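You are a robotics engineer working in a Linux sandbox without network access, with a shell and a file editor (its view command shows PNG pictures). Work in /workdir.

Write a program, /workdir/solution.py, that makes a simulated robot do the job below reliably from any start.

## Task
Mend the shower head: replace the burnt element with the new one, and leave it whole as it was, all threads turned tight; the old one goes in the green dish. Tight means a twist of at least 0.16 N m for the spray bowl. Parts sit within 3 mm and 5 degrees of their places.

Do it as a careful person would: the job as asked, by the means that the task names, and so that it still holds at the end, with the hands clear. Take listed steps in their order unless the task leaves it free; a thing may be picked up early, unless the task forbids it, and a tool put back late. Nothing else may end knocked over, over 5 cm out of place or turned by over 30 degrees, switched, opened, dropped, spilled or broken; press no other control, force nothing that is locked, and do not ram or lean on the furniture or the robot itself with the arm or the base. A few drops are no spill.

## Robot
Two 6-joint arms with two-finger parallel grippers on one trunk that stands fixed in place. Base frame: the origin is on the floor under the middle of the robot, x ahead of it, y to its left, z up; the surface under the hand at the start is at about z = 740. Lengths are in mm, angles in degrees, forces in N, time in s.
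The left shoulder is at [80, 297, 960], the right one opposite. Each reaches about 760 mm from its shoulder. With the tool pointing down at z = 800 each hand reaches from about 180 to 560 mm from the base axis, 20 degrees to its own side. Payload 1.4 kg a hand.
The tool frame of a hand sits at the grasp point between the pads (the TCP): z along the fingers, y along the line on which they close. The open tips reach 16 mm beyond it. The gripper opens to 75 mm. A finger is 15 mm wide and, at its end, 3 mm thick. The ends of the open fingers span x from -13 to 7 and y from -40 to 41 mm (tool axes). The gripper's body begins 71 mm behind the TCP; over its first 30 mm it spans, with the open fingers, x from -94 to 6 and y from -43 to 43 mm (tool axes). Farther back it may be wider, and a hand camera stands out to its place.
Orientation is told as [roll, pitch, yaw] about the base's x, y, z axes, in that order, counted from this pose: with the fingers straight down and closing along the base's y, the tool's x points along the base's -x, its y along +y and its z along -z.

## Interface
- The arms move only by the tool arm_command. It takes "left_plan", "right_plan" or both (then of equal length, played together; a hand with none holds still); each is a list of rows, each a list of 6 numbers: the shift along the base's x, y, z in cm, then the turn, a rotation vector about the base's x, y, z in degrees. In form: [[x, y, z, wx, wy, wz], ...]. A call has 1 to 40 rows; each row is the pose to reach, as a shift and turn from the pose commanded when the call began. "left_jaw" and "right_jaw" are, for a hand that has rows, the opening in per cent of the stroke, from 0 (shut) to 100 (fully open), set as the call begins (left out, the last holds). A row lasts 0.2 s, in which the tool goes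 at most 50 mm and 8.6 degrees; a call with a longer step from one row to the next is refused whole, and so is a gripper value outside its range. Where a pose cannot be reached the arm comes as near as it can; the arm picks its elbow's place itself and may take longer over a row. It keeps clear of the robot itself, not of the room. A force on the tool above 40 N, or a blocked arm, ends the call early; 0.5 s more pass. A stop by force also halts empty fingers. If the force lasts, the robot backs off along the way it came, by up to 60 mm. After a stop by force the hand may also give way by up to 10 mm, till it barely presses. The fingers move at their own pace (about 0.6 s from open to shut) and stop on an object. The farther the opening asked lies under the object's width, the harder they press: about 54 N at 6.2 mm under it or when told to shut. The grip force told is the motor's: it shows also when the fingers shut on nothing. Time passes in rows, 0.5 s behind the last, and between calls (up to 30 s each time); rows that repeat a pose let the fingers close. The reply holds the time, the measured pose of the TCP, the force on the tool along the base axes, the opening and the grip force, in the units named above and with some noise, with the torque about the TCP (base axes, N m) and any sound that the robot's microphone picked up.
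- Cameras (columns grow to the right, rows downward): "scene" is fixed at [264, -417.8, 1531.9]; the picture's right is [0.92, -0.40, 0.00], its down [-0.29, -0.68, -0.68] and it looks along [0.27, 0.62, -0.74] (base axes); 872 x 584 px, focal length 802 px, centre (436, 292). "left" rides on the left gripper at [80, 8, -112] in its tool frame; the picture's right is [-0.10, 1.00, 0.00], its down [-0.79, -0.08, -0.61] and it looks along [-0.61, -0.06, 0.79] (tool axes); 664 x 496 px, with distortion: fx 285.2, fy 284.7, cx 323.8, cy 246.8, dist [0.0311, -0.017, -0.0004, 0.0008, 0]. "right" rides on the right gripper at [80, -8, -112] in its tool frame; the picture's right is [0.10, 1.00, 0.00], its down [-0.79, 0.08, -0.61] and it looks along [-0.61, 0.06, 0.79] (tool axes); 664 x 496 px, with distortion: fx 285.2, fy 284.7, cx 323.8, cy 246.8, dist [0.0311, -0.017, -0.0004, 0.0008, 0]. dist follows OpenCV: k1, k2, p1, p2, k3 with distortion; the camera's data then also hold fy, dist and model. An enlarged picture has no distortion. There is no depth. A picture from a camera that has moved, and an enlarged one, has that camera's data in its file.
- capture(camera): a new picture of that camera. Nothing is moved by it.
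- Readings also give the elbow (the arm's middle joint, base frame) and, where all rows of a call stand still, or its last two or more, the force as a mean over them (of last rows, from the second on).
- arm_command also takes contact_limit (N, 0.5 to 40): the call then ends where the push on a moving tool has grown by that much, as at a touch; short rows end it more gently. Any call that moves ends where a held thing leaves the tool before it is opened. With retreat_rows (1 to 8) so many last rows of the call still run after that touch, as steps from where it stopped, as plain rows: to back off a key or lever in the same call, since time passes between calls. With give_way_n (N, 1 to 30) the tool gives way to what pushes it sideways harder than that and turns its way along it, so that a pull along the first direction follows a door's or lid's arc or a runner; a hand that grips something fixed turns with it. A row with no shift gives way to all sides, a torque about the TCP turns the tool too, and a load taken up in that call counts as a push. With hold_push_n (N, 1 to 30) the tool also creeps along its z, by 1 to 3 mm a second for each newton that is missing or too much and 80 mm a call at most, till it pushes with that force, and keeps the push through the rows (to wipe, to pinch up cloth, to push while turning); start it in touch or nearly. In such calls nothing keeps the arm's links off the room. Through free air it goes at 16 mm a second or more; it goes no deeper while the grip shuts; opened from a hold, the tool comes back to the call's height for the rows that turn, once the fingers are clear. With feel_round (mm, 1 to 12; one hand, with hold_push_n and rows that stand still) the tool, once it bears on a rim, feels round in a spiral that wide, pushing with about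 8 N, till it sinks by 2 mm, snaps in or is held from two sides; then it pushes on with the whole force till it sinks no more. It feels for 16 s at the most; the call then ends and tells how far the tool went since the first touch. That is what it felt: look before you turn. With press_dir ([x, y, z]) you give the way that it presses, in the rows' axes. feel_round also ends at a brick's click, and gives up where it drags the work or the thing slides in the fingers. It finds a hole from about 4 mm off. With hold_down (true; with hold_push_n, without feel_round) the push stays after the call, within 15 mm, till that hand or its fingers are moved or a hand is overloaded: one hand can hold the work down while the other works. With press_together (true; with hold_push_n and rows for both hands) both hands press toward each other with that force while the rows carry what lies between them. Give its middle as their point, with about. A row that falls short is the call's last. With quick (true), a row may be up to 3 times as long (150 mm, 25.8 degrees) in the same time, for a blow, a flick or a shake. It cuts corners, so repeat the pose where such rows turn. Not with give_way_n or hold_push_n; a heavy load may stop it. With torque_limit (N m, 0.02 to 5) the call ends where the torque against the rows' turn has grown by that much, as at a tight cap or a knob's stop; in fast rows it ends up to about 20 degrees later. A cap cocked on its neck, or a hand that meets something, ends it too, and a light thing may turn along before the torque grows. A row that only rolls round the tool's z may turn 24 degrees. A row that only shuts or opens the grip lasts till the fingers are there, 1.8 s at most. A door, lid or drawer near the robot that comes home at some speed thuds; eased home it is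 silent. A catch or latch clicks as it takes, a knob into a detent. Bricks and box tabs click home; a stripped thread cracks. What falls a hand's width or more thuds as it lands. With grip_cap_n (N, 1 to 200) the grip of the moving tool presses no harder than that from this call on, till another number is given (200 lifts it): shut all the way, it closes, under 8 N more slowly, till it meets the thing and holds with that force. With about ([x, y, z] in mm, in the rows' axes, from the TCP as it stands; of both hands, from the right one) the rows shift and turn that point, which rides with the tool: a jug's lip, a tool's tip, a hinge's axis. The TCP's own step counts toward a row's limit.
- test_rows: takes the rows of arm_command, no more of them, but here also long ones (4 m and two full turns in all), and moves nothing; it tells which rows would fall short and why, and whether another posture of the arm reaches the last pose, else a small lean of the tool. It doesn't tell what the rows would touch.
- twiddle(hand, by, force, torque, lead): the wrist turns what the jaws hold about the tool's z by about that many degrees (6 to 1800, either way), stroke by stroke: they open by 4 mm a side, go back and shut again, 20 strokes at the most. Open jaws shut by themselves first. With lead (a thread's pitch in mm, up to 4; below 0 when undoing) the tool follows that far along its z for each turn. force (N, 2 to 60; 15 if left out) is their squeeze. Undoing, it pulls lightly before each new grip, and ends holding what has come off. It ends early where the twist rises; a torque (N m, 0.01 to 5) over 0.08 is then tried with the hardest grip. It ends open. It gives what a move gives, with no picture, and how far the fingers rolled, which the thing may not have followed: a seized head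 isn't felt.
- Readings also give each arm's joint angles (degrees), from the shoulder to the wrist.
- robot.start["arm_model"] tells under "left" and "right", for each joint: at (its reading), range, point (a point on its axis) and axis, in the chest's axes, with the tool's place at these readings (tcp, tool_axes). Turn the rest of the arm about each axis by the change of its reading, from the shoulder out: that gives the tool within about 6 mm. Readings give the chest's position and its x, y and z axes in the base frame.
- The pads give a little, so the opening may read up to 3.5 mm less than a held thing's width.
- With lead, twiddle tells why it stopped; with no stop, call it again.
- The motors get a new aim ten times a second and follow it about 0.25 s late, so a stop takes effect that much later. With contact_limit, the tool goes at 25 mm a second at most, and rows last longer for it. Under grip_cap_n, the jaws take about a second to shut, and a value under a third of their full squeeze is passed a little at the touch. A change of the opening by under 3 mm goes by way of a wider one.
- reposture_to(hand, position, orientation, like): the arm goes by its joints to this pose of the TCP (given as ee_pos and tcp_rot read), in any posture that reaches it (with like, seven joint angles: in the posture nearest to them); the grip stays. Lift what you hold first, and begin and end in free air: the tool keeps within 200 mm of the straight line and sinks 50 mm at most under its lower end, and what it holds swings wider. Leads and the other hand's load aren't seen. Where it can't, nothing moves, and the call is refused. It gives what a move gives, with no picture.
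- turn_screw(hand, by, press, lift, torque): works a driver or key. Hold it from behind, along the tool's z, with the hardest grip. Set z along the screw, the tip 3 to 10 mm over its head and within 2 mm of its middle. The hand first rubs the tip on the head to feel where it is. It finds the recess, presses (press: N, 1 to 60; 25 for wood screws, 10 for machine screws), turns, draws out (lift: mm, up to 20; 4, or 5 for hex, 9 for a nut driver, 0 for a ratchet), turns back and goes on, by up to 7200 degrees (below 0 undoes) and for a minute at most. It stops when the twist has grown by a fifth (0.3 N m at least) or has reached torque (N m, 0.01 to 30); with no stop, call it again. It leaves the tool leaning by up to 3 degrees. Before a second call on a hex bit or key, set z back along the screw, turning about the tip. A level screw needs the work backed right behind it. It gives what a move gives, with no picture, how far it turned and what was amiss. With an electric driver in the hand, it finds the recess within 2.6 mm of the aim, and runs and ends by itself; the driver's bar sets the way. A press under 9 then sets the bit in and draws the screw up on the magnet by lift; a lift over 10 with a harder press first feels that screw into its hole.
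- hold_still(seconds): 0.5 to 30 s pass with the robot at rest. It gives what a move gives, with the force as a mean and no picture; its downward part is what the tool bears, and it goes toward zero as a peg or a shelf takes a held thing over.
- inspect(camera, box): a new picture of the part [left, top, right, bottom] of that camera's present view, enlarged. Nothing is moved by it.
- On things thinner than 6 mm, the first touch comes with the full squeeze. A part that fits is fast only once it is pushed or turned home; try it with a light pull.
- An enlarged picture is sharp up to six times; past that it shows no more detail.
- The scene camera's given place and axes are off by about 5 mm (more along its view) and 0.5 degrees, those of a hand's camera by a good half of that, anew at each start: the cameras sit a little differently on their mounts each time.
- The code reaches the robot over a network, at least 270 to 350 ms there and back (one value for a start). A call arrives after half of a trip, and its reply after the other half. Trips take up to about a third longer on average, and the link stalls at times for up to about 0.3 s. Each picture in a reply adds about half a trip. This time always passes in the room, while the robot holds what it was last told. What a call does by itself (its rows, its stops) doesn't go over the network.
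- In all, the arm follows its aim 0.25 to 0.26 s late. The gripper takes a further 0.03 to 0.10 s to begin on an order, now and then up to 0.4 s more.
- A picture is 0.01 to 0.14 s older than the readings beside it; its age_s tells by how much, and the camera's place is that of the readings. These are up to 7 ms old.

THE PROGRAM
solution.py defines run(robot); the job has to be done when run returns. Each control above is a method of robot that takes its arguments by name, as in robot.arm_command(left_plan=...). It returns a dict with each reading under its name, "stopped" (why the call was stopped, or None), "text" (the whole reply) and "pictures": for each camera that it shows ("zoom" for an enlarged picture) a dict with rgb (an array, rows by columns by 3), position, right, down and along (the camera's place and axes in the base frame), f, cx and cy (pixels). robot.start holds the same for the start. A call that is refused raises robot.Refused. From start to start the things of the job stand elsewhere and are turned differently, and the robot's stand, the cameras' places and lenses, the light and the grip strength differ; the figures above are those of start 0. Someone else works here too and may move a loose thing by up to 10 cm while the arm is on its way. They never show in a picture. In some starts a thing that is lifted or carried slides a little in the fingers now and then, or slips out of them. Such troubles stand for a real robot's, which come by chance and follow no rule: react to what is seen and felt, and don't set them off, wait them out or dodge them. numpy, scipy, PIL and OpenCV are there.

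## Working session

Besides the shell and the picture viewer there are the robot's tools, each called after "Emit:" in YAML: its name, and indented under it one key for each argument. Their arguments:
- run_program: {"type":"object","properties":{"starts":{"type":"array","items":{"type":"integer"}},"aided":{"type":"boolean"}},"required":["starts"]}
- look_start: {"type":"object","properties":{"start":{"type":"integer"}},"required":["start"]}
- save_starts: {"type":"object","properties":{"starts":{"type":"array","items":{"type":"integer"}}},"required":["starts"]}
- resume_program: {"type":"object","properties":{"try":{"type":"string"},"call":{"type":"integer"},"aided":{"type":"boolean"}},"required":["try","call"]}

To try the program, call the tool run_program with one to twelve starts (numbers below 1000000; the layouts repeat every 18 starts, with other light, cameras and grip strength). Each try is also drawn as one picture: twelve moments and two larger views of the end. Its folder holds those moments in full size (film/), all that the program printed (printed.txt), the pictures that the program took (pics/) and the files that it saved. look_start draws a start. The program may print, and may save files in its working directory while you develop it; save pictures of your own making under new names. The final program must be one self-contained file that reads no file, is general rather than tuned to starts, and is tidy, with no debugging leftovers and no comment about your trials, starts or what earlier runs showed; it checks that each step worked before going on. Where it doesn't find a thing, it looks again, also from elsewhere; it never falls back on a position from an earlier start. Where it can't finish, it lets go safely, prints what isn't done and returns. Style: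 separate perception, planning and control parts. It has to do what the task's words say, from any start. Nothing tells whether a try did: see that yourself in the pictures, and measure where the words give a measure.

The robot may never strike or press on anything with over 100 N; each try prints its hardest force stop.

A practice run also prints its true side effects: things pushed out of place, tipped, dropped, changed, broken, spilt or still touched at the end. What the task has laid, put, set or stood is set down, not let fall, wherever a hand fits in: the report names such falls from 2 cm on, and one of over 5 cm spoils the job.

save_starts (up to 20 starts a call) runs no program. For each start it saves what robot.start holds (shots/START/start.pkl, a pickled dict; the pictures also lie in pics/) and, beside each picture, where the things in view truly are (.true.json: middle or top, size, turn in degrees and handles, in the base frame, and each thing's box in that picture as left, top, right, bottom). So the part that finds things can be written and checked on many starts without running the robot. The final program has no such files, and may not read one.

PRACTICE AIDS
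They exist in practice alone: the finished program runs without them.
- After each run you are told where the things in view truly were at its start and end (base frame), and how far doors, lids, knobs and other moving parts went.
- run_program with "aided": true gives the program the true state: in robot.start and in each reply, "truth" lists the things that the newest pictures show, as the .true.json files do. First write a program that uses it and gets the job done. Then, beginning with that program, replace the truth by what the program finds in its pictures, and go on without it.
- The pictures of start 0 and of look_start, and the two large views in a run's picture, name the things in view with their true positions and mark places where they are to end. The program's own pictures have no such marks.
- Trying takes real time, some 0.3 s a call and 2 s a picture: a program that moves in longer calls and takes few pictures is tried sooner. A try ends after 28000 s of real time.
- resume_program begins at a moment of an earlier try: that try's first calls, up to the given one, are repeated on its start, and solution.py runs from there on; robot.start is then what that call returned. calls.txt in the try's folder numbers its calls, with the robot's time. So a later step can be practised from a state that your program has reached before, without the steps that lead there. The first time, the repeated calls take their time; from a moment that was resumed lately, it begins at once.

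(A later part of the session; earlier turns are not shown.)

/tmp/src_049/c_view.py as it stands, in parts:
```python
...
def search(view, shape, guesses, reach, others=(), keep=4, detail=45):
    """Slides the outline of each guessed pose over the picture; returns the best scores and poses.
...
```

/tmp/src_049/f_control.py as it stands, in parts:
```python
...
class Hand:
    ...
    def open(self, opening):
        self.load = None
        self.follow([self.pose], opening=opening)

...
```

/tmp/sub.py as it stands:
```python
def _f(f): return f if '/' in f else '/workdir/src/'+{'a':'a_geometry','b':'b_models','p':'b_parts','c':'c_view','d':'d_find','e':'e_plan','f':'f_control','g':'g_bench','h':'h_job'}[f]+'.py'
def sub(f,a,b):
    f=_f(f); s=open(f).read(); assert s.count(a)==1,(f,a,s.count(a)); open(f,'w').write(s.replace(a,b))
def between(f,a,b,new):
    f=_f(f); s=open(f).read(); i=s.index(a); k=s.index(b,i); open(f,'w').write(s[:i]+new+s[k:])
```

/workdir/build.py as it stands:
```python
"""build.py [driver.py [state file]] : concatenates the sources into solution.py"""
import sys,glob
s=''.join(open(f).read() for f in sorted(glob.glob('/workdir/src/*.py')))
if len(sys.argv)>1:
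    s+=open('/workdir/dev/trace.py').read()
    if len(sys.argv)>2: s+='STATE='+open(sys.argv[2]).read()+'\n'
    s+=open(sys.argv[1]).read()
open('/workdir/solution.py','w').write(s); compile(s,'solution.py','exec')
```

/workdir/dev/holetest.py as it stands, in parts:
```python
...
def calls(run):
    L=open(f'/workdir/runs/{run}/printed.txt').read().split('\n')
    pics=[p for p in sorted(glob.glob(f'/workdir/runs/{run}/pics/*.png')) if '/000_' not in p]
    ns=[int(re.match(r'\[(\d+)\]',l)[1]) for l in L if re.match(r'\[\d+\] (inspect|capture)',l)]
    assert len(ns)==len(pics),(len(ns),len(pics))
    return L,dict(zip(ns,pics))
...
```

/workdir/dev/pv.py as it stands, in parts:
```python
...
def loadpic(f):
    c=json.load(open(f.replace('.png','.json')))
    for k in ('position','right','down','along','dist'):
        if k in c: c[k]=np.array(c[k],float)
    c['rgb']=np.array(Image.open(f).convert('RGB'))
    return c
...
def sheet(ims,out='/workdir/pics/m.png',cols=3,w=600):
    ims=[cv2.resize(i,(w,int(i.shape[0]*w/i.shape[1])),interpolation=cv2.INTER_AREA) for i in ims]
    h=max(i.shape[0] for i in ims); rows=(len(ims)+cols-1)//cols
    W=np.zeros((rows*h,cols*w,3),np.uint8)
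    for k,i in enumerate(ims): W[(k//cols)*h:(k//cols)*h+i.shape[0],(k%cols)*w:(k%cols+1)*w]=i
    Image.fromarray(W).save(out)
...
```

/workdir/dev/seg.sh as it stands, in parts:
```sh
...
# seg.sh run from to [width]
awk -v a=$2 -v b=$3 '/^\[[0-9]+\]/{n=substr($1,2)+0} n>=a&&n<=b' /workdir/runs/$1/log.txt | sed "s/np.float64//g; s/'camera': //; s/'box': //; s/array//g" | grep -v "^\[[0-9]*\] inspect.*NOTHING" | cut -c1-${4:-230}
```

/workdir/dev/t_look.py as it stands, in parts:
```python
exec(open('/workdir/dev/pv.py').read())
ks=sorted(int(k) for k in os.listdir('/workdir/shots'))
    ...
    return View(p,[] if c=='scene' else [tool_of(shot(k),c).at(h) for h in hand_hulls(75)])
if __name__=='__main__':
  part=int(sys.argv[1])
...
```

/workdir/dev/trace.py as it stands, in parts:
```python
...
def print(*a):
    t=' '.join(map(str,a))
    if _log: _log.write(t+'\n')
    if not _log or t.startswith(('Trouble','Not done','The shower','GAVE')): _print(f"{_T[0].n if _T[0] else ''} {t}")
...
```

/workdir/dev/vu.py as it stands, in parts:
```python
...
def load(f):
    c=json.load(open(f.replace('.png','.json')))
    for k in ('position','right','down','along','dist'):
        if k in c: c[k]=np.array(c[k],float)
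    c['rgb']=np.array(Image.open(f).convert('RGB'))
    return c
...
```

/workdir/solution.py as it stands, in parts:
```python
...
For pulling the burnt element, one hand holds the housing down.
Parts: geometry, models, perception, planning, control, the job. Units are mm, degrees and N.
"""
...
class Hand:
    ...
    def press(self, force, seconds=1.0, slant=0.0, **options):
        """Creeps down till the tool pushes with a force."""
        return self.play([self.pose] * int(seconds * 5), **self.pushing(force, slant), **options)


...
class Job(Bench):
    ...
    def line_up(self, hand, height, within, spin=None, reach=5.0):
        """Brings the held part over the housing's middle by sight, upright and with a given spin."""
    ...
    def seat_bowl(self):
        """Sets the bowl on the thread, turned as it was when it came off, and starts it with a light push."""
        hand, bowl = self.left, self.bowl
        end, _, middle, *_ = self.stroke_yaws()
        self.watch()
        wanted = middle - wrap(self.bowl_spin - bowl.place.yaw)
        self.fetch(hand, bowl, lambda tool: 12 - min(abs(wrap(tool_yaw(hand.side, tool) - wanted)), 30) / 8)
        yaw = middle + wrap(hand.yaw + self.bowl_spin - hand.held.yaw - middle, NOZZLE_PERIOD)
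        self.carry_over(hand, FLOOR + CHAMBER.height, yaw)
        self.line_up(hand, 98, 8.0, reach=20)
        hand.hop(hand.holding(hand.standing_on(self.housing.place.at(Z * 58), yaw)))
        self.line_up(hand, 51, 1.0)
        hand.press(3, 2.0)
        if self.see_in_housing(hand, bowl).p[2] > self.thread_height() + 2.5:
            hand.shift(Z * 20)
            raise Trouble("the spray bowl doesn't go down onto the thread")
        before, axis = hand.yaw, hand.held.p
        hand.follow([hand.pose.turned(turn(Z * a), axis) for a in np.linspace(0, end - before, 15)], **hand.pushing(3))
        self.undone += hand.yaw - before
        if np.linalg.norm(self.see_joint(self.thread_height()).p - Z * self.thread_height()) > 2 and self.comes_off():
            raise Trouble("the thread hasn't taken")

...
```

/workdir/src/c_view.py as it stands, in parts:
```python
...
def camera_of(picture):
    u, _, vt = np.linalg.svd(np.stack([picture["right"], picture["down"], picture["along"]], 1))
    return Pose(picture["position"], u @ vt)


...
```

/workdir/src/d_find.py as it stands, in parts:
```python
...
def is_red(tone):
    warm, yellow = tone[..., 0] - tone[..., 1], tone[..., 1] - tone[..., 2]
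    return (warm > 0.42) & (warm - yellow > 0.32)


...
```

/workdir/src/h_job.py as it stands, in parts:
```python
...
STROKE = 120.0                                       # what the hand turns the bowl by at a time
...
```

```bash
cd /workdir; for r in 052_start16 052_start304; do echo == $r; awk '/##### refit_bowl/{f=1} f' runs/$r/log.txt | sed "s/np.float64//g; s/array//g" | grep -E "hold_push|torque_limit|bowl_height|TRUE|see_in_h" | cut -c1-215 | sed "s/'press_dir': \[[^]]*\]//" | sed -n '4,16p;30,60p'; done
```

```text
== 052_start16
      TRUE [('spray bowl', [477.0, 241.0, 890.0], 89.0, 1), ('shower housing', [507.0, 240.0, 774.0], -91.0, 0)]
    see_in_housing ('spray bowl', ([  1.3,   0.8, 102.2]), ([-0.6, -0.6]), 29.8, None)
      TRUE [('spray bowl', [476.0, 242.0, 886.0], 89.0, 1), ('shower housing', [507.0, 240.0, 774.0], -91.0, 0)]
    see_in_housing ('spray bowl', ([-0. ,  0.8, 98.6]), ([-0.6, -0.5]), 29.9, None)
      TRUE [('spray bowl', [476.0, 240.0, 846.0], 89.0, 0), ('shower housing', [507.0, 240.0, 774.0], -91.0, 0)]
    see_in_housing ('spray bowl', ([ 0.5, -0.2, 57.5]), ([-0.1, -0.1]), 30.0, None)
      TRUE [('spray bowl', [476.0, 241.0, 839.0], 89.0, 0), ('shower housing', [507.0, 240.0, 774.0], -91.0, 0)]
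    see_in_housing ('spray bowl', ([ 0.1,  0.1, 51.1]), ([-0.2, -0. ]), 30.1, None)
[245] t=509.4 arm_ left 10 [0. 0. 0. 0. 0. 0.] {'hold_push_n': 3.0, } -> p=[472.3, 240.2, 876.3] r=[3.8, -39.9, -7.9] F=[-1.1, -0.9, -3.6] Tz=0.0 w=32.7 g=39.9 
      TRUE [('spray bowl', [476.0, 241.0, 832.0], 89.0, 0), ('shower housing', [506.0, 240.0, 774.0], -91.0, 0)]
    see_in_housing ('spray bowl', ([ 0.3, -0. , 44. ]), ([0.5, 0. ]), 30.2, None)
[248] t=514.9 arm_ left 14 [  2.1   3.    0.   -0.    0.  -62.5] {'hold_push_n': 3.0, } -> p=[479.1, 244.0, 872.3] r=[3.9, -40.0, -69.7] F=[-4.0, 0.0, 0.6] Tz=0.06 w=32.7 g=39.4 
      TRUE [('spray bowl', [476.0, 241.0, 831.0], 28.0, 0)]
      TRUE [('spray bowl', [475.0, 242.0, 826.0], 145.0, 0)]
[305] t=661.2 arm_ left 26 [   3.3   10.    -1.3    3.     1.6 -121.2] {'torque_limit': 0.25} -> p=[476.6, 244.6, 865.7] r=[3.8, -30.9, -70.0] F=[-3.5, -2.0, -0.3] Tz=0.09 w=33.2 g=36.9 
      TRUE [('spray bowl', [475.0, 241.0, 825.0], 25.0, 0), ('shower housing', [506.0, 241.0, 775.0], -91.0, 0)]
    bowl_height ((37.3), 118, None)
      TRUE [('spray bowl', [475.0, 242.0, 825.0], 25.0, 0)]
[313] t=682.6 arm_ left 26 [   3.3   10.    -1.3    3.     1.6 -121.2] {'torque_limit': 0.25} -> p=[477.1, 245.5, 865.0] r=[3.0, -31.2, -69.3] F=[-2.4, -1.9, 0.2] Tz=0.24 w=33.0 g=37.8 
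      TRUE [('spray bowl', [475.0, 242.0, 825.0], -95.0, 1), ('shower housing', [506.0, 241.0, 775.0], -91.0, 1)]
    bowl_height ((36.0), -2, None)
      TRUE [('spray bowl', [475.0, 242.0, 824.0], -94.0, 0)]
[321] t=698.9 arm_ left 26 [   3.3   10.    -1.3    3.     1.6 -121.2] {'torque_limit': 0.25} -> p=[469.7, 234.5, 866.3] r=[0.1, -32.6, 45.1] F=[-2.0, 1.9, 0.1] Tz=-0.29 w=33.1 g=39.9 ['stopped in row 3 (left hand):
      TRUE [('spray bowl', [475.0, 241.0, 824.0], -101.0, 1), ('shower housing', [506.0, 241.0, 775.0], -90.0, 1)]
    bowl_height ((35.7), -8, None)
== 052_start304
      TRUE [('spray bowl', [478.0, 239.0, 890.0], 90.0, 1), ('shower housing', [508.0, 240.0, 774.0], -90.0, 0)]
    see_in_housing ('spray bowl', ([  0.9,  -0.8, 102.2]), ([ 0.4, -1.1]), 30.2, None)
      TRUE [('spray bowl', [476.0, 240.0, 885.0], 90.0, 1), ('shower housing', [508.0, 240.0, 774.0], -90.0, 0)]
    see_in_housing ('spray bowl', ([-0.5,  0.2, 97.5]), ([ 0.4, -1.1]), 30.1, None)
      TRUE [('spray bowl', [477.0, 241.0, 846.0], 89.0, 0), ('shower housing', [508.0, 240.0, 774.0], -90.0, 0)]
    see_in_housing ('spray bowl', ([ 0.7,  0.9, 58.3]), ([-0. , -0.2]), 29.7, None)
      TRUE [('spray bowl', [476.0, 241.0, 838.0], 89.0, 0), ('shower housing', [508.0, 240.0, 774.0], -90.0, 0)]
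    see_in_housing ('spray bowl', ([-0.1,  1. , 50.4]), ([-0. , -0.2]), 29.7, None)
[246] t=512.2 arm_ left 10 [0. 0. 0. 0. 0. 0.] {'hold_push_n': 3.0, } -> p=[472.7, 239.2, 876.7] r=[3.8, -39.7, -12.2] F=[-0.9, 0.6, -2.3] Tz=0.05 w=32.9 g=35.7 
      TRUE [('spray bowl', [476.0, 240.0, 832.0], 89.0, 0), ('shower housing', [507.0, 240.0, 775.0], -90.0, 0)]
    see_in_housing ('spray bowl', ([-0.1, -0.1, 43.7]), ([ 0.3, -0.1]), 29.7, None)
[249] t=517.2 arm_ left 13 [  2.2   3.1   0.   -0.    0.  -58.7] {'hold_push_n': 3.0, } -> p=[478.6, 243.1, 872.3] r=[4.0, -40.1, -70.6] F=[-4.1, -0.9, 1.5] Tz=0.05 w=32.9 g=35.4 
      TRUE [('spray bowl', [476.0, 241.0, 831.0], 31.0, 0)]
      TRUE [('spray bowl', [475.0, 241.0, 826.0], 151.0, 0)]
[308] t=665.0 arm_ left 26 [   4.1    9.9   -2.2    3.1    1.5 -121.2] {'torque_limit': 0.25} -> p=[476.9, 244.1, 866.6] r=[3.5, -31.0, -70.2] F=[-3.1, -1.1, 0.1] Tz=0.07 w=33.2 g=37.7 
      TRUE [('spray bowl', [475.0, 241.0, 825.0], 30.0, 0), ('shower housing', [506.0, 241.0, 775.0], -91.0, 0)]
    bowl_height ((37.2), 122, None)
      TRUE [('spray bowl', [475.0, 241.0, 825.0], 30.0, 0)]
[316] t=686.1 arm_ left 26 [   4.1    9.9   -2.2    3.1    1.5 -121.2] {'torque_limit': 0.25} -> p=[476.2, 243.3, 866.0] r=[3.3, -31.7, -64.7] F=[2.1, 1.0, 2.0] Tz=-0.09 w=33.1 g=37.1 ['stopped in row 25 (left hand)
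      TRUE [('spray bowl', [475.0, 241.0, 824.0], -84.0, 0), ('shower housing', [506.0, 241.0, 775.0], -91.0, 0)]
    bowl_height ((36.0), 8, None)
      TRUE [('spray bowl', [475.0, 241.0, 824.0], -84.0, 0)]
```

```bash
cd /workdir; for r in runs/052_* runs/053_* runs/054_*; do echo "== $r $(grep -h "TRUE \[('spray bowl'" $r/log.txt | tail -1 | cut -c1-70)"; awk '/##### refit_bowl/{f=1} f' $r/log.txt | grep -E "arm_ left" | tail -14 | python -c "
import sys,re
o=[]
for l in sys.stdin:
    m=re.search(r'left (\d+) \[([^\]]*)\] (.*?)-> .*r=\[([^\]]*)\].*Tz=(\S+)',l)
    w=float(m[2].split()[-1])
    if 'torque_limit' in l: o.append(f'STROKE(yaw {m[4].split()[-1]} Tz {m[5]}'+(' stop' if 'stopped' in l else '')+')')
    elif abs(w+2.5)<.2: o.append(m[5]+'@'+m[4].split()[-1])
print('   ',' '.join(o))"; done
```

```text
== runs/052_start14       TRUE [('spray bowl', [525.0, 41.0, 824.0], -86.0, 0)]
    STROKE(yaw -82.2 Tz -0.19 stop) 0.31@-29.1 0.35@-31.5 0.34@-33.8 0.59@-35.1
== runs/052_start16       TRUE [('spray bowl', [475.0, 241.0, 824.0], -101.0, 1), ('shower
    STROKE(yaw -69.3 Tz 0.24) STROKE(yaw 45.1 Tz -0.29 stop) 0.17@44.8 0.33@43.4 0.32@41.0 0.68@40.5
== runs/052_start212       TRUE [('spray bowl', [525.0, 41.0, 824.0], -83.0, 0)]
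    STROKE(yaw -88.4 Tz 0.11 stop) 0.33@-28.6 0.32@-31.0 0.38@-33.2 0.37@-35.5 0.54@-37.4
== runs/052_start214       TRUE [('spray bowl', [475.0, 242.0, 824.0], -100.0, 0), ('shower
    STROKE(yaw -69.5 Tz 0.17) STROKE(yaw 37.9 Tz -0.03 stop) 0.27@37.7 0.38@35.5 0.36@33.3 0.49@31.5 0.75@30.6
== runs/052_start303       TRUE [('spray bowl', [475.0, 191.0, 824.0], -86.0, 0)]
    STROKE(yaw -68.9 Tz -0.18 stop) 0.27@-15.6 0.34@-17.8 0.32@-20.1 0.73@-20.8
== runs/052_start304       TRUE [('spray bowl', [475.0, 241.0, 824.0], -84.0, 0)]
    STROKE(yaw -64.7 Tz -0.09 stop) 0.19@-10.2 0.32@-12.1 0.35@-14.5 0.33@-17.2 0.72@-17.6
== runs/052_start305       TRUE [('spray bowl', [475.0, 191.0, 824.0], -84.0, 0)]
    STROKE(yaw -70.8 Tz -0.07 stop) 0.25@-15.1 0.38@-17.0 0.37@-19.5 0.37@-21.8 0.54@-23.3
== runs/052_start312       TRUE [('spray bowl', [525.0, 241.0, 824.0], -85.0, 0)]
    STROKE(yaw -64.9 Tz 0.07 stop) 0.25@-6.6 0.36@-8.7 0.35@-11.0 0.53@-12.5
== runs/052_start313       TRUE [('spray bowl', [526.0, 141.0, 824.0], -83.0, 0)]
    STROKE(yaw -78.9 Tz 0.16 stop) 0.31@-19.4 0.36@-21.6 0.36@-24.0 0.34@-26.4 0.71@-26.6
== runs/052_start326       TRUE [('spray bowl', [525.0, 242.0, 824.0], -107.0, 1), ('shower
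    STROKE(yaw -67.8 Tz 0.18) STROKE(yaw 39.0 Tz -0.04 stop) 0.41@39.0 0.53@37.8
== runs/052_start333       TRUE [('spray bowl', [475.0, 142.0, 824.0], -86.0, 0)]
    STROKE(yaw -71.5 Tz -0.1 stop) 0.19@-18.9 0.38@-20.7 0.46@-22.6 0.63@-23.6
== runs/052_start347       TRUE [('spray bowl', [475.0, 242.0, 824.0], -100.0, 0), ('shower
    STROKE(yaw -68.7 Tz 0.25) STROKE(yaw 42.9 Tz -0.08 stop) 0.32@42.8 0.36@40.9 0.34@38.5 0.43@36.1 0.6@35.0
== runs/053_start212       TRUE [('spray bowl', [525.0, 41.0, 824.0], -87.0, 0)]
    STROKE(yaw -86.7 Tz -0.07 stop) 0.17@-29.7 0.34@-31.2 0.34@-33.5 0.46@-35.1 0.55@-37.1
== runs/054_start307       TRUE [('spray bowl', [525.0, 141.0, 824.0], -91.0, 1), ('shower 
    STROKE(yaw -77.4 Tz 0.37) STROKE(yaw 39.6 Tz -0.21 stop) 0.15@39.4 0.64@39.1
== runs/054_start308       TRUE [('spray bowl', [525.0, 241.0, 824.0], -85.0, 0)]
    STROKE(yaw -65.9 Tz -0.07 stop) 0.3@-8.1 0.34@-10.4 0.48@-11.8 0.58@-13.6
== runs/054_start309       TRUE [('spray bowl', [525.0, 91.0, 824.0], -84.0, 0)]
    STROKE(yaw -68.2 Tz -0.19 stop) 0.22@-20.7 0.35@-22.3 0.35@-24.6 0.64@-25.9
== runs/054_start315       TRUE [('spray bowl', [475.0, 142.0, 824.0], -80.0, 0)]
    STROKE(yaw -67.8 Tz -0.2 stop) 0.32@-18.6 0.38@-20.3 0.33@-22.9 0.37@-25.1 0.43@-27.3 0.51@-29.4
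== runs/054_start316       TRUE [('spray bowl', [474.0, 190.0, 846.0], 141.0, 1), ('shower 
    
== runs/054_start320       TRUE [('spray bowl', [525.0, 41.0, 824.0], -88.0, 0), ('shower h
    STROKE(yaw -87.6 Tz 0.29) STROKE(yaw 23.4 Tz -0.1 stop) 0.21@23.0 0.42@21.6 0.59@20.9
```

```bash
cd /workdir; python - <<'E'
import glob,re,os
rows=[]
for d in sorted(glob.glob('runs/0[345]*')):
    f=d+'/log.txt'
    if not os.path.exists(f): continue
    t=open(f).read()
    if 'The shower head is mended' not in t or '##### refit_bowl' not in t: continue
    t=t[t.index('##### refit_bowl'):]
    L=t.split('\n')
    idx=[i for i,l in enumerate(L) if 'hold_push_n' in l and abs(float(re.search(r'\[([^\]]*)\] \{',l)[1].split()[-1]))>20]
    if not idx: continue
    i=idx[-1]
    def tr(ls,name):
        for l in ls:
            m=re.search(r"'%s', \[[^\]]*\], (\S+),"%name,l)
            if m: return float(m[1])
    seat=tr(L[:i][::-1],'spray bowl'); hs=tr(L[:i][::-1],'shower housing'); end=tr(L[::-1],'spray bowl')
    if seat is None or hs is None: continue
    rows.append((seat-hs-90,seat,hs,end,os.path.basename(d)))
for r in sorted(rows): print(r)
E
```

```text
(30.0, 30.0, -90.0, -148.0, '047_start210')
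(89.0, 89.0, -90.0, -85.0, '047_start211')
(89.0, 89.0, -90.0, -84.0, '052_start304')
(89.0, 90.0, -89.0, -87.0, '053_start212')
(89.0, 90.0, -89.0, -86.0, '052_start14')
(90.0, 89.0, -91.0, -101.0, '052_start16')
(90.0, 90.0, -90.0, -107.0, '052_start326')
(90.0, 90.0, -90.0, -106.0, '048_start215')
(90.0, 90.0, -90.0, -103.0, '047_start202')
(90.0, 90.0, -90.0, -100.0, '048_start220')
(90.0, 90.0, -90.0, -100.0, '052_start214')
(90.0, 90.0, -90.0, -100.0, '052_start347')
(90.0, 90.0, -90.0, -91.0, '048_start216')
(90.0, 90.0, -90.0, -88.0, '047_start207')
(90.0, 90.0, -90.0, -86.0, '047_start200')
(90.0, 90.0, -90.0, -86.0, '048_start222')
(90.0, 90.0, -90.0, -86.0, '052_start303')
(90.0, 90.0, -90.0, -84.0, '048_start213')
(90.0, 90.0, -90.0, -84.0, '052_start305')
(90.0, 90.0, -90.0, -83.0, '052_start212')
(90.0, 90.0, -90.0, -83.0, '052_start313')
(90.0, 91.0, -89.0, -91.0, '054_start307')
(90.0, 91.0, -89.0, -85.0, '052_start312')
(91.0, 90.0, -91.0, -100.0, '048_start221')
(91.0, 91.0, -90.0, -87.0, '047_start205')
(91.0, 91.0, -90.0, -86.0, '052_start333')
(91.0, 91.0, -90.0, -85.0, '048_start219')
(91.0, 91.0, -90.0, -84.0, '047_start203')
(91.0, 91.0, -90.0, -84.0, '047_start209')
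(91.0, 91.0, -90.0, -84.0, '054_start309')
(91.0, 92.0, -89.0, -88.0, '054_start320')
(92.0, 91.0, -91.0, -83.0, '048_start223')
(92.0, 92.0, -90.0, -82.0, '047_start201')
(93.0, 93.0, -90.0, -85.0, '054_start308')
(95.0, 94.0, -91.0, -80.0, '054_start315')
(151.0, 151.0, -90.0, -25.0, '048_start217')
```

```bash
cd /workdir; python - <<'E'
import glob,re,os
rows=[]
for d in sorted(glob.glob('runs/0[45]*')):
    f=d+'/log.txt'
    if not os.path.exists(f): continue
    t=open(f).read()
    if 'The shower head is mended' not in t or '##### refit_bowl' not in t: continue
    t=t[t.index('##### refit_bowl'):]
    L=t.split('\n')
    hp=[i for i,l in enumerate(L) if 'hold_push_n' in l]
    idx=[i for i in hp if abs(float(re.search(r'\[([^\]]*)\] \{',L[i])[1].split()[-1]))>20]
    if not idx: continue
    i=idx[-1]; k=hp[hp.index(i)-1]
    def tr(ls,name):
        for l in ls:
            m=re.search(r"'%s', \[[^\]]*\], (\S+),"%name,l)
            if m: return float(m[1])
    seat=tr(L[:i][::-1],'spray bowl'); end=tr(L[::-1],'spray bowl')
    if seat is None: continue
    g=lambda l,key: eval(re.search(key+r'=(\[[^\]]*\])',l)[1])
    prev=[l for l in L[:k] if 'arm_ left' in l][-1]
    h=[l for l in L[k:i] if 'see_in_housing' in l][0]
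    rows.append(((end-seat+180+180)%360-180,os.path.basename(d),'Fz',g(L[k],'F')[2],'dz',round(g(L[k],'> p')[2]-g(prev,'> p')[2],1),'h',re.search(r'\(\[([^\]]*)\]',h)[1].split(',')[2],'turn dz',round(g(L[i],'> p')[2]-g(L[k],'> p')[2],1),'F',g(L[i],'F')[2],'x,y',g(L[k],'> p')[:2]))
for r in sorted(rows): print(*r)
E
```

```text
-17.0 052_start326 Fz -0.7 dz -7.8 h  44.1 turn dz -5.0 F 1.9 x,y [521.8, 239.5]
-16.0 048_start215 Fz -3.5 dz -6.5 h  44.  turn dz -2.6 F 2.8 x,y [470.8, 188.2]
-13.0 047_start202 Fz -0.9 dz -6.0 h  43.7 turn dz -2.9 F 2.5 x,y [473.7, 139.2]
-10.0 048_start220 Fz -1.6 dz -6.8 h  43.9 turn dz -3.6 F 2.4 x,y [474.3, 139.4]
-10.0 048_start221 Fz -4.5 dz -6.9 h  44.4 turn dz -4.9 F 2.1 x,y [471.2, 238.0]
-10.0 052_start16 Fz -3.6 dz -7.2 h  44.  turn dz -4.0 F 0.6 x,y [472.3, 240.2]
-10.0 052_start214 Fz -3.6 dz -6.0 h  44.1 turn dz -4.0 F -0.5 x,y [473.5, 238.7]
-10.0 052_start347 Fz -3.0 dz -7.0 h  43.8 turn dz -4.9 F 0.3 x,y [472.0, 236.2]
-2.0 054_start307 Fz -3.2 dz -7.7 h  43.5 turn dz 0.1 F 1.8 x,y [521.2, 140.5]
-1.0 048_start216 Fz -2.2 dz -6.8 h  43.4 turn dz 1.0 F 3.9 x,y [522.0, 191.6]
0.0 054_start320 Fz -1.5 dz -7.3 h  43.4 turn dz -2.1 F 1.7 x,y [520.0, 39.6]
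2.0 047_start205 Fz -2.2 dz -6.0 h  44.  turn dz -2.0 F 1.6 x,y [522.3, 137.0]
2.0 047_start207 Fz 1.9 dz -8.1 h  43.6 turn dz 3.4 F 2.2 x,y [472.1, 142.7]
2.0 047_start210 Fz -0.8 dz -7.4 h  43.3 turn dz -1.6 F 2.6 x,y [472.4, 189.9]
2.0 054_start308 Fz -3.0 dz -6.9 h  43.7 turn dz -5.9 F -0.2 x,y [524.0, 238.9]
3.0 052_start333 Fz -1.3 dz -7.8 h  43.2 turn dz 3.7 F 4.0 x,y [471.8, 144.9]
3.0 053_start212 Fz -1.8 dz -6.3 h  43.5 turn dz -2.1 F 1.7 x,y [519.5, 37.1]
4.0 047_start200 Fz -1.6 dz -7.2 h  43.5 turn dz -4.5 F 1.6 x,y [520.8, 237.6]
4.0 048_start217 Fz -1.2 dz -7.3 h  43.5 turn dz 0.4 F 2.5 x,y [520.6, 139.4]
4.0 048_start219 Fz 1.0 dz -8.4 h  43.9 turn dz 4.7 F 1.9 x,y [520.1, 97.1]
4.0 048_start222 Fz -1.2 dz -6.6 h  43.4 turn dz 1.3 F 2.0 x,y [523.2, 241.2]
4.0 052_start14 Fz 0.8 dz -7.5 h  43.5 turn dz -1.6 F 1.1 x,y [520.3, 35.1]
4.0 052_start303 Fz 2.0 dz -8.8 h  43.4 turn dz -0.1 F 1.8 x,y [476.3, 192.3]
4.0 052_start312 Fz -3.2 dz -6.4 h  43.7 turn dz 1.1 F 2.5 x,y [522.5, 239.7]
5.0 047_start203 Fz -3.0 dz -6.5 h  44.1 turn dz -6.2 F -0.2 x,y [471.5, 236.6]
5.0 047_start209 Fz -0.2 dz -8.4 h  43.2 turn dz 0.1 F 6.5 x,y [521.9, 142.7]
5.0 054_start309 Fz -0.3 dz -7.9 h  43.4 turn dz 7.2 F 4.1 x,y [519.8, 95.9]
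6.0 047_start201 Fz -2.4 dz -7.5 h  43.3 turn dz 6.4 F 3.9 x,y [524.0, 96.7]
6.0 047_start211 Fz 1.2 dz -8.4 h  43.2 turn dz -1.0 F 4.0 x,y [527.4, 141.7]
6.0 048_start213 Fz -2.1 dz -8.4 h  43.7 turn dz -0.5 F 1.8 x,y [474.9, 192.6]
6.0 048_start223 Fz -3.6 dz -6.5 h  43.6 turn dz -2.2 F 1.5 x,y [519.1, 137.7]
6.0 052_start305 Fz -1.6 dz -7.5 h  43.9 turn dz -3.1 F 0.9 x,y [473.0, 185.9]
6.0 054_start315 Fz -0.3 dz -8.1 h  43.4 turn dz 3.3 F 2.3 x,y [471.9, 142.2]
7.0 052_start212 Fz -1.9 dz -7.4 h  43.4 turn dz -1.6 F 1.7 x,y [522.3, 38.4]
7.0 052_start304 Fz -2.3 dz -6.5 h  43.7 turn dz -4.4 F 1.5 x,y [472.7, 239.2]
7.0 052_start313 Fz -3.0 dz -7.1 h  43.5 turn dz -1.6 F 2.5 x,y [525.0, 138.3]
```

```bash
cd /workdir; python - <<'E'
exec(open('/tmp/sub.py').read())
sub('h','''        self.line_up(hand, 51, 1.0)
        hand.press(3, 2.0)
''','''        self.line_up(hand, 51, 1.0)
        hand.press(3, 3.6)
''')
sub('a','Parts: geometry, models, perception, planning, control, the job. Units are mm, degrees and N.','Parts: geometry, models, perception, planning, control, handling, the job. Units are mm, degrees and N.')
E
rm -rf /tmp/src_055; cp -r src /tmp/src_055; python build.py; wc -l solution.py; awk 'length>120{print FILENAME": "FNR}' solution.py; grep -nE "truth|open\(|pickle|start [0-9]|debug|TODO|trial run|earlier" solution.py; python - <<'E'
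import ast,re
s=open('/workdir/solution.py').read(); t=ast.parse(s)
names=[n.name for n in ast.walk(t) if isinstance(n,(ast.FunctionDef,ast.ClassDef))]
names+=[x.id for n in t.body if isinstance(n,ast.Assign) for tg in n.targets for x in ast.walk(tg) if isinstance(x,ast.Name)]
print('unused:',[n for n in set(names) if len(re.findall(r'\b'+n+r'\b',s))<2 and not n.startswith('__')])
E
md5sum solution.py
```

```text
2081 solution.py
1114:    def open(self, opening):
1463:        hand.open(10 if hand.load and hand.grip_width < 8 else part.opening)
1605:            hand.open(self.bowl.opening)
unused: ['BELOW', 'run']
2cda9f0d245de41055d574e59f724384  solution.py
```

Emit:
run_program:
  starts: [400,401,402,403,404,405,406,407,408,409,410,411]
  aided: false

```text
start 400: the program ran to its end; ended at 737 s after 326 calls; force stops 0; side effects: none; picture: runs/055_start400/film.png
truly, at the start (base frame, mm): new element middle [449.0, 36.0, 776.0], turned 38.0 degrees; spray bowl middle [475.0, 140.0, 824.0], turned -90.0 degrees; scrap dish top [475.0, -125.0, 756.0], turned -90.0 degrees; shower housing middle [506.0, 140.0, 774.0], turned -90.0 degrees; green dish middle [475.0, -125.0, 763.0], turned -90.0 degrees; shower work board middle [535.0, 140.0, 761.0], turned -90.0 degrees
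truly, at the end (base frame, mm): spray bowl middle [475.0, 140.0, 824.0], turned -106.0 degrees; burnt element middle [479.0, -136.0, 778.0], turned -108.0 degrees; scrap dish top [475.0, -125.0, 756.0], turned -90.0 degrees
The shower head is mended.

start 401: the program ran to its end; ended at 778 s after 349 calls; force stops 0; side effects: none; picture: runs/055_start401/film.png
truly, at the start (base frame, mm): new element middle [457.0, 153.0, 768.0], turned -154.0 degrees; spray bowl middle [475.0, 240.0, 824.0], turned -90.0 degrees; scrap dish top [475.0, -25.0, 756.0], turned -90.0 degrees; shower housing middle [507.0, 240.0, 774.0], turned -90.0 degrees; green dish middle [475.0, -25.0, 763.0], turned -90.0 degrees; shower work board middle [535.0, 240.0, 761.0], turned -90.0 degrees
truly, at the end (base frame, mm): spray bowl middle [475.0, 242.0, 824.0], turned -106.0 degrees; burnt element middle [453.0, -40.0, 772.0], turned -119.0 degrees; scrap dish top [475.0, -25.0, 756.0], turned -90.0 degrees; shower housing middle [506.0, 241.0, 774.0], turned -91.0 degrees
The shower head is mended.

start 402: the program ran to its end; ended at 707 s after 327 calls; force stops 0; side effects: none; picture: runs/055_start402/film.png
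truly, at the start (base frame, mm): new element middle [610.0, 122.0, 776.0], turned 146.0 degrees; spray bowl middle [525.0, 240.0, 824.0], turned -90.0 degrees; scrap dish top [525.0, -25.0, 756.0], turned -90.0 degrees; shower housing middle [556.0, 240.0, 774.0], turned -90.0 degrees; green dish middle [525.0, -25.0, 763.0], turned -90.0 degrees; shower work board middle [585.0, 240.0, 761.0], turned -90.0 degrees
truly, at the end (base frame, mm): new element middle [525.0, 242.0, 808.0], turned 90.0 degrees; spray bowl middle [525.0, 242.0, 824.0], turned -91.0 degrees; burnt element middle [509.0, -29.0, 772.0], turned -109.0 degrees; scrap dish top [525.0, -25.0, 756.0], turned -90.0 degrees
The shower head is mended.

start 403: the program ran to its end; ended at 703 s after 321 calls; force stops 0; side effects: none; picture: runs/055_start403/film.png
truly, at the start (base frame, mm): new element middle [428.0, 121.0, 776.0], turned 178.0 degrees; spray bowl middle [525.0, 140.0, 824.0], turned -90.0 degrees; scrap dish top [525.0, -125.0, 756.0], turned -90.0 degrees; shower housing middle [557.0, 140.0, 774.0], turned -90.0 degrees; shower work board middle [585.0, 140.0, 761.0], turned -90.0 degrees; green dish middle [525.0, -125.0, 763.0], turned -90.0 degrees
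truly, at the end (base frame, mm): spray bowl middle [525.0, 142.0, 824.0], turned -106.0 degrees; burnt element middle [518.0, -124.0, 772.0], turned -115.0 degrees; scrap dish top [525.0, -125.0, 756.0], turned -90.0 degrees
Trouble: the chamber isn't where it was
The shower head is mended.

start 404: the program ran to its end; ended at 757 s after 341 calls; force stops 0; side effects: none; picture: runs/055_start404/film.png
truly, at the start (base frame, mm): new element middle [560.0, 0.0, 776.0], turned -105.0 degrees; spray bowl middle [525.0, 140.0, 824.0], turned -90.0 degrees; scrap dish top [501.0, -107.0, 756.0], turned -179.0 degrees; green dish middle [501.0, -107.0, 763.0], turned -179.0 degrees; shower housing middle [557.0, 140.0, 774.0], turned -90.0 degrees; shower work board middle [585.0, 140.0, 761.0], turned -90.0 degrees
truly, at the end (base frame, mm): new element middle [525.0, 141.0, 808.0], turned -90.0 degrees; spray bowl middle [525.0, 141.0, 824.0], turned -86.0 degrees; burnt element middle [503.0, -115.0, 778.0], turned -105.0 degrees; scrap dish top [501.0, -107.0, 756.0], turned -179.0 degrees
Trouble: the spray bowl slipped out of the fingers
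The shower head is mended.

start 405: the program ran to its end; ended at 723 s after 325 calls; force stops 0; side effects: none; picture: runs/055_start405/film.png
truly, at the start (base frame, mm): new element middle [374.0, 106.0, 776.0], turned 179.0 degrees; spray bowl middle [475.0, 140.0, 824.0], turned -90.0 degrees; scrap dish top [493.0, -102.0, 756.0], turned -16.0 degrees; shower housing middle [507.0, 140.0, 774.0], turned -90.0 degrees; shower work board middle [535.0, 140.0, 761.0], turned -90.0 degrees; green dish middle [493.0, -102.0, 763.0], turned -16.0 degrees
truly, at the end (base frame, mm): spray bowl middle [475.0, 142.0, 824.0], turned -91.0 degrees; burnt element middle [485.0, -99.0, 772.0], turned -119.0 degrees; scrap dish top [493.0, -102.0, 756.0], turned -16.0 degrees
The shower head is mended.

start 406: the program ran to its end; ended at 774 s after 341 calls; force stops 0; side effects: none; picture: runs/055_start406/film.png
truly, at the start (base frame, mm): new element middle [537.0, 28.0, 776.0], turned -14.0 degrees; spray bowl middle [475.0, 190.0, 824.0], turned -90.0 degrees; scrap dish top [475.0, -75.0, 756.0], turned -90.0 degrees; green dish middle [475.0, -75.0, 763.0], turned -90.0 degrees; shower housing middle [507.0, 190.0, 774.0], turned -90.0 degrees; shower work board middle [535.0, 190.0, 761.0], turned -90.0 degrees
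truly, at the end (base frame, mm): new element middle [475.0, 191.0, 808.0], turned 90.0 degrees; spray bowl middle [475.0, 191.0, 824.0], turned -94.0 degrees; burnt element middle [458.0, -71.0, 772.0], turned -116.0 degrees; scrap dish top [475.0, -75.0, 756.0], turned -90.0 degrees
Trouble: the new element isn't where it was
The shower head is mended.

start 407: the program ran to its end; ended at 826 s after 359 calls; force stops 0; side effects: none; picture: runs/055_start407/film.png
truly, at the start (base frame, mm): new element middle [579.0, 16.0, 776.0], turned -21.0 degrees; spray bowl middle [525.0, 140.0, 824.0], turned -90.0 degrees; scrap dish top [454.0, -68.0, 756.0], turned 123.0 degrees; green dish middle [454.0, -68.0, 763.0], turned 123.0 degrees; shower housing middle [557.0, 140.0, 774.0], turned -90.0 degrees; shower work board middle [585.0, 140.0, 761.0], turned -90.0 degrees
truly, at the end (base frame, mm): heating chamber middle [525.0, 142.0, 810.0], turned -91.0 degrees; spray bowl middle [525.0, 141.0, 824.0], turned -91.0 degrees; burnt element middle [442.0, -68.0, 772.0], turned -114.0 degrees; scrap dish top [454.0, -68.0, 756.0], turned 123.0 degrees
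Trouble: the new element doesn't sit right
Trouble: the spray bowl isn't where it was
The shower head is mended.

start 408: the program ran to its end; ended at 737 s after 320 calls; force stops 0; side effects: none; picture: runs/055_start408/film.png
truly, at the start (base frame, mm): new element middle [427.0, 98.0, 768.0], turned 34.0 degrees; spray bowl middle [475.0, 190.0, 824.0], turned -90.0 degrees; scrap dish top [475.0, -75.0, 756.0], turned -90.0 degrees; green dish middle [475.0, -75.0, 763.0], turned -90.0 degrees; shower housing middle [506.0, 190.0, 774.0], turned -90.0 degrees; shower work board middle [535.0, 190.0, 761.0], turned -90.0 degrees
truly, at the end (base frame, mm): spray bowl middle [474.0, 191.0, 824.0], turned -91.0 degrees; burnt element middle [464.0, -69.0, 772.0], turned -119.0 degrees; scrap dish top [475.0, -75.0, 756.0], turned -90.0 degrees
The shower head is mended.

start 409: the program ran to its end; ended at 746 s after 341 calls; force stops 0; side effects: none; picture: runs/055_start409/film.png
truly, at the start (base frame, mm): new element middle [465.0, 10.0, 776.0], turned 10.0 degrees; spray bowl middle [525.0, 140.0, 824.0], turned -90.0 degrees; scrap dish top [525.0, -125.0, 756.0], turned -90.0 degrees; shower housing middle [556.0, 140.0, 774.0], turned -90.0 degrees; green dish middle [525.0, -125.0, 763.0], turned -90.0 degrees; shower work board middle [585.0, 140.0, 761.0], turned -90.0 degrees
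truly, at the end (base frame, mm): spray bowl middle [525.0, 142.0, 824.0], turned -93.0 degrees; burnt element middle [506.0, -117.0, 772.0], turned -135.0 degrees; scrap dish top [525.0, -125.0, 756.0], turned -90.0 degrees
The shower head is mended.

start 410: the program ran to its end; ended at 750 s after 349 calls; force stops 0; side effects: none; picture: runs/055_start410/film.png
truly, at the start (base frame, mm): new element middle [433.0, -92.0, 776.0], turned 23.0 degrees; spray bowl middle [525.0, 40.0, 824.0], turned -90.0 degrees; scrap dish top [525.0, -225.0, 756.0], turned -90.0 degrees; green dish middle [525.0, -225.0, 763.0], turned -90.0 degrees; shower housing middle [557.0, 40.0, 774.0], turned -90.0 degrees
truly, at the end (base frame, mm): new element middle [525.0, 41.0, 808.0], turned 90.0 degrees; spray bowl middle [525.0, 41.0, 824.0], turned -92.0 degrees; burnt element middle [532.0, -230.0, 778.0], turned -106.0 degrees; scrap dish top [525.0, -225.0, 756.0], turned -90.0 degrees
The shower head is mended.

start 411: the program ran to its end; ended at 711 s after 329 calls; force stops 0; side effects: none; picture: runs/055_start411/film.png
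truly, at the start (base frame, mm): new element middle [532.0, 87.0, 776.0], turned 104.0 degrees; spray bowl middle [475.0, 190.0, 824.0], turned -90.0 degrees; scrap dish top [475.0, -75.0, 756.0], turned -90.0 degrees; shower housing middle [507.0, 190.0, 774.0], turned -90.0 degrees; green dish middle [475.0, -75.0, 763.0], turned -90.0 degrees; shower work board middle [535.0, 190.0, 761.0], turned -90.0 degrees
truly, at the end (base frame, mm): new element middle [475.0, 191.0, 808.0], turned 89.0 degrees; spray bowl middle [475.0, 191.0, 824.0], turned -106.0 degrees; burnt element middle [471.0, -56.0, 772.0], turned -132.0 degrees; scrap dish top [475.0, -75.0, 756.0], turned -90.0 degrees
The shower head is mended.
```

```bash
cd /workdir; ls runs/055_start407; head -20 runs/055_start407/calls.txt | cut -c1-250; wc -l runs/055_start407/calls.txt; ls runs/055_start407/pics | wc -l; cat runs/055_start407/printed.txt; sed -n 150,215p runs/055_start407/calls.txt | cut -c1-200
```

```text
calls.txt
film
film.png
pics
printed.txt
solution.py
1 3.8 s arm_command
2 9.3 s arm_command
3 9.7 s capture
4 10.3 s inspect
5 11.2 s capture
6 11.8 s capture
7 18.9 s inspect
8 20.5 s inspect
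9 21.2 s inspect
10 27.6 s arm_command
11 28.1 s inspect
12 28.9 s inspect
13 34.9 s arm_command
14 35.2 s inspect
15 38.9 s arm_command
16 39.3 s inspect
17 42.1 s arm_command
18 42.5 s inspect
19 45.6 s arm_command
20 46.0 s inspect
359 runs/055_start407/calls.txt
324
Trouble: the new element doesn't sit right
Trouble: the spray bowl isn't where it was
The shower head is mended.
150 383.9 s arm_command
151 384.4 s inspect
152 387.2 s arm_command
153 387.6 s inspect
154 388.4 s inspect
155 390.6 s arm_command
156 393.4 s arm_command
157 393.9 s inspect
158 396.9 s arm_command
159 397.2 s inspect
160 400.1 s arm_command
161 400.5 s inspect
162 402.7 s arm_command
163 407.2 s arm_command
164 407.6 s inspect
165 408.2 s inspect
166 410.9 s arm_command
167 411.3 s inspect
168 412.0 s inspect
169 412.9 s inspect
170 413.5 s inspect
171 414.2 s inspect
172 414.9 s inspect
173 418.0 s arm_command
174 418.4 s inspect
175 419.1 s inspect
176 422.0 s arm_command
177 422.5 s inspect
178 423.1 s inspect
179 426.1 s arm_command
180 426.5 s inspect
181 427.1 s inspect
182 429.0 s arm_command
183 431.8 s arm_command
184 434.5 s arm_command
185 436.1 s arm_command
186 436.4 s inspect
187 437.1 s inspect
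188 439.5 s arm_command
189 445.9 s arm_command
190 449.8 s arm_command
191 450.2 s inspect
192 453.3 s arm_command
193 453.7 s inspect
194 456.5 s arm_command
195 456.9 s inspect
196 459.3 s arm_command
197 463.5 s arm_command
198 463.9 s inspect
199 464.5 s inspect
200 467.3 s arm_command
201 467.7 s inspect
202 468.4 s inspect
203 469.2 s inspect
204 469.9 s inspect
205 473.8 s arm_command
206 474.1 s inspect
207 474.8 s inspect
208 477.6 s arm_command
209 478.0 s inspect
210 478.6 s inspect
211 481.4 s arm_command
212 481.8 s inspect
213 482.5 s inspect
214 485.8 s arm_command
215 486.2 s inspect
```

View /workdir/runs/055_start407/film.png

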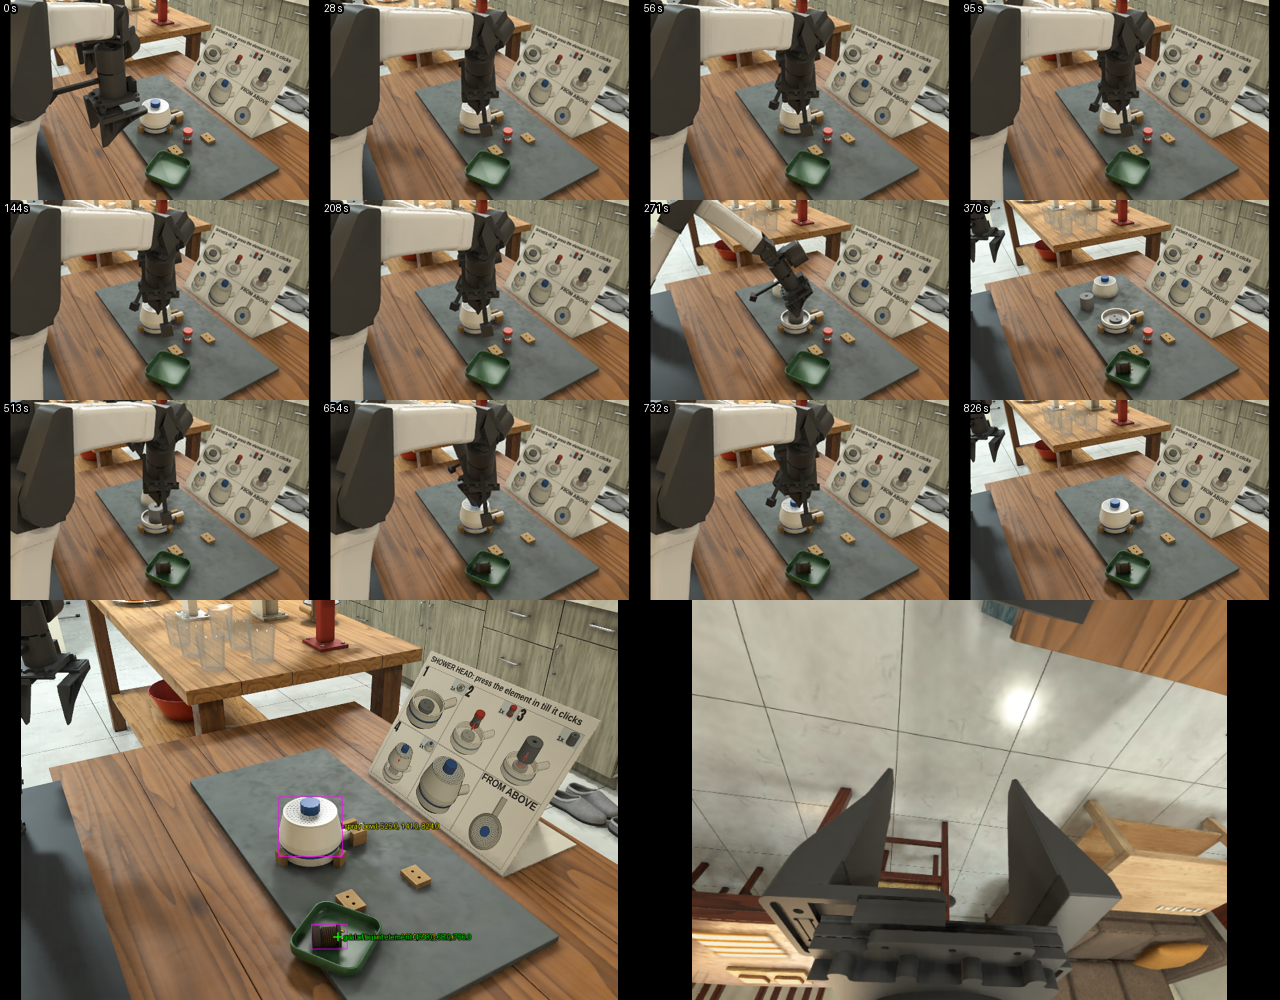

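```bash
cd /workdir; export OMP_NUM_THREADS=1 OPENBLAS_NUM_THREADS=1; cat > dev/plain.py <<'E'
exec(open('/workdir/dev/pv.py').read())
def pics_of(run):
    C=[l.split() for l in open(f'/workdir/runs/{run}/calls.txt')]
    ns=[int(c[0]) for c in C if c[-1] in('inspect','capture')]
    pics=[p for p in sorted(glob.glob(f'/workdir/runs/{run}/pics/*.png'),key=lambda p:int(os.path.basename(p).split('_')[0])) if '/000_' not in p]
    assert len(ns)==len(pics),(len(ns),len(pics))
    return C,dict(zip(ns,pics))
def lab(p,t):
    im=np.ascontiguousarray(loadpic(p)['rgb']); cv2.putText(im,str(t),(8,34),0,1.1,(255,255,0),2); return im
if __name__=='__main__':
    C,P=pics_of(sys.argv[1]); sheet([lab(P[int(n)],n) for n in sys.argv[2:]],cols=3,w=480)
E
python dev/plain.py 055_start407 181 186 187 199 204 213
```

```text
(no output)
```

View /workdir/pics/m.png

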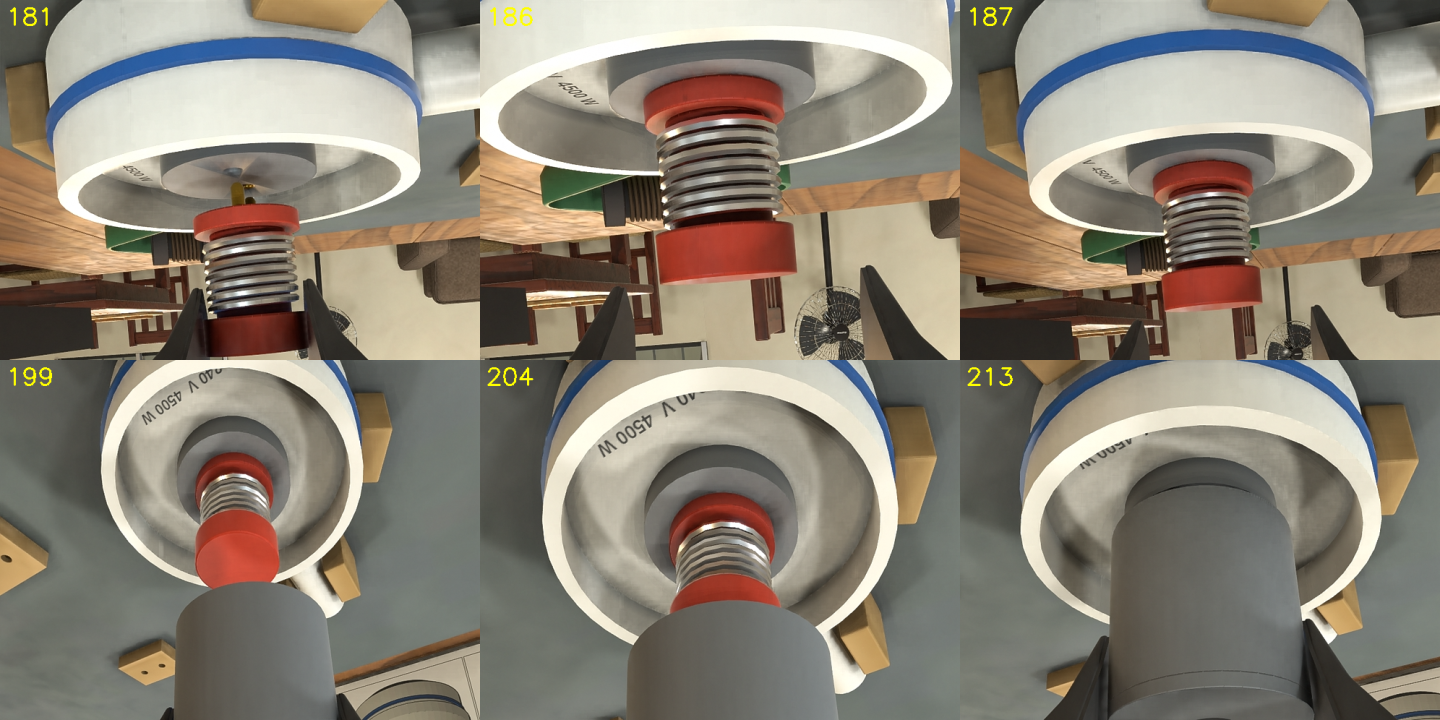

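```bash
cd /workdir; export OMP_NUM_THREADS=1 OPENBLAS_NUM_THREADS=1; cat > dev/seats.py <<'E'
exec(open('/workdir/dev/plain.py').read().split("if __name__")[0])
ims=[]
for d in sorted(glob.glob(f'/workdir/runs/{sys.argv[1]}_*')):
    run=os.path.basename(d); C,P=pics_of(run); ns=sorted(P); red=[]
    for n in ns:
        j=json.load(open(P[n].replace('.png','.json')))
        if j['position'][2]>1100 or j['along'][1]>0.45 and j['position'][1]<-100: continue
        rgb=np.array(Image.open(P[n]).convert('RGB').reduce(4)).astype(float); h,w=rgb.shape[:2]
        t=np.log(rgb[h//5:,w//3:2*w//3]+25)
        if (is_red(t)&(t[...,0]-t[...,1]>0.7)).mean()>0.02: red.append(n)
    # the chamber's release: open + lift + two pictures + travel, after the last red picture
    kinds=''.join('a' if c[-1]=='arm_command' else 'p' for c in C)
    last=max(n for n in red if n<len(C)-95)
    k=kinds.index('ppaapp',last)+6
    e=[n for n in red if n<last-3][-1]
    ims+=[lab(P[e],f'{run[9:]}@{e}'),lab(P[k],f'{k}')]
sheet(ims,cols=6,w=280)
E
timeout 550 python dev/seats.py 055
```

```text
(no output)
```

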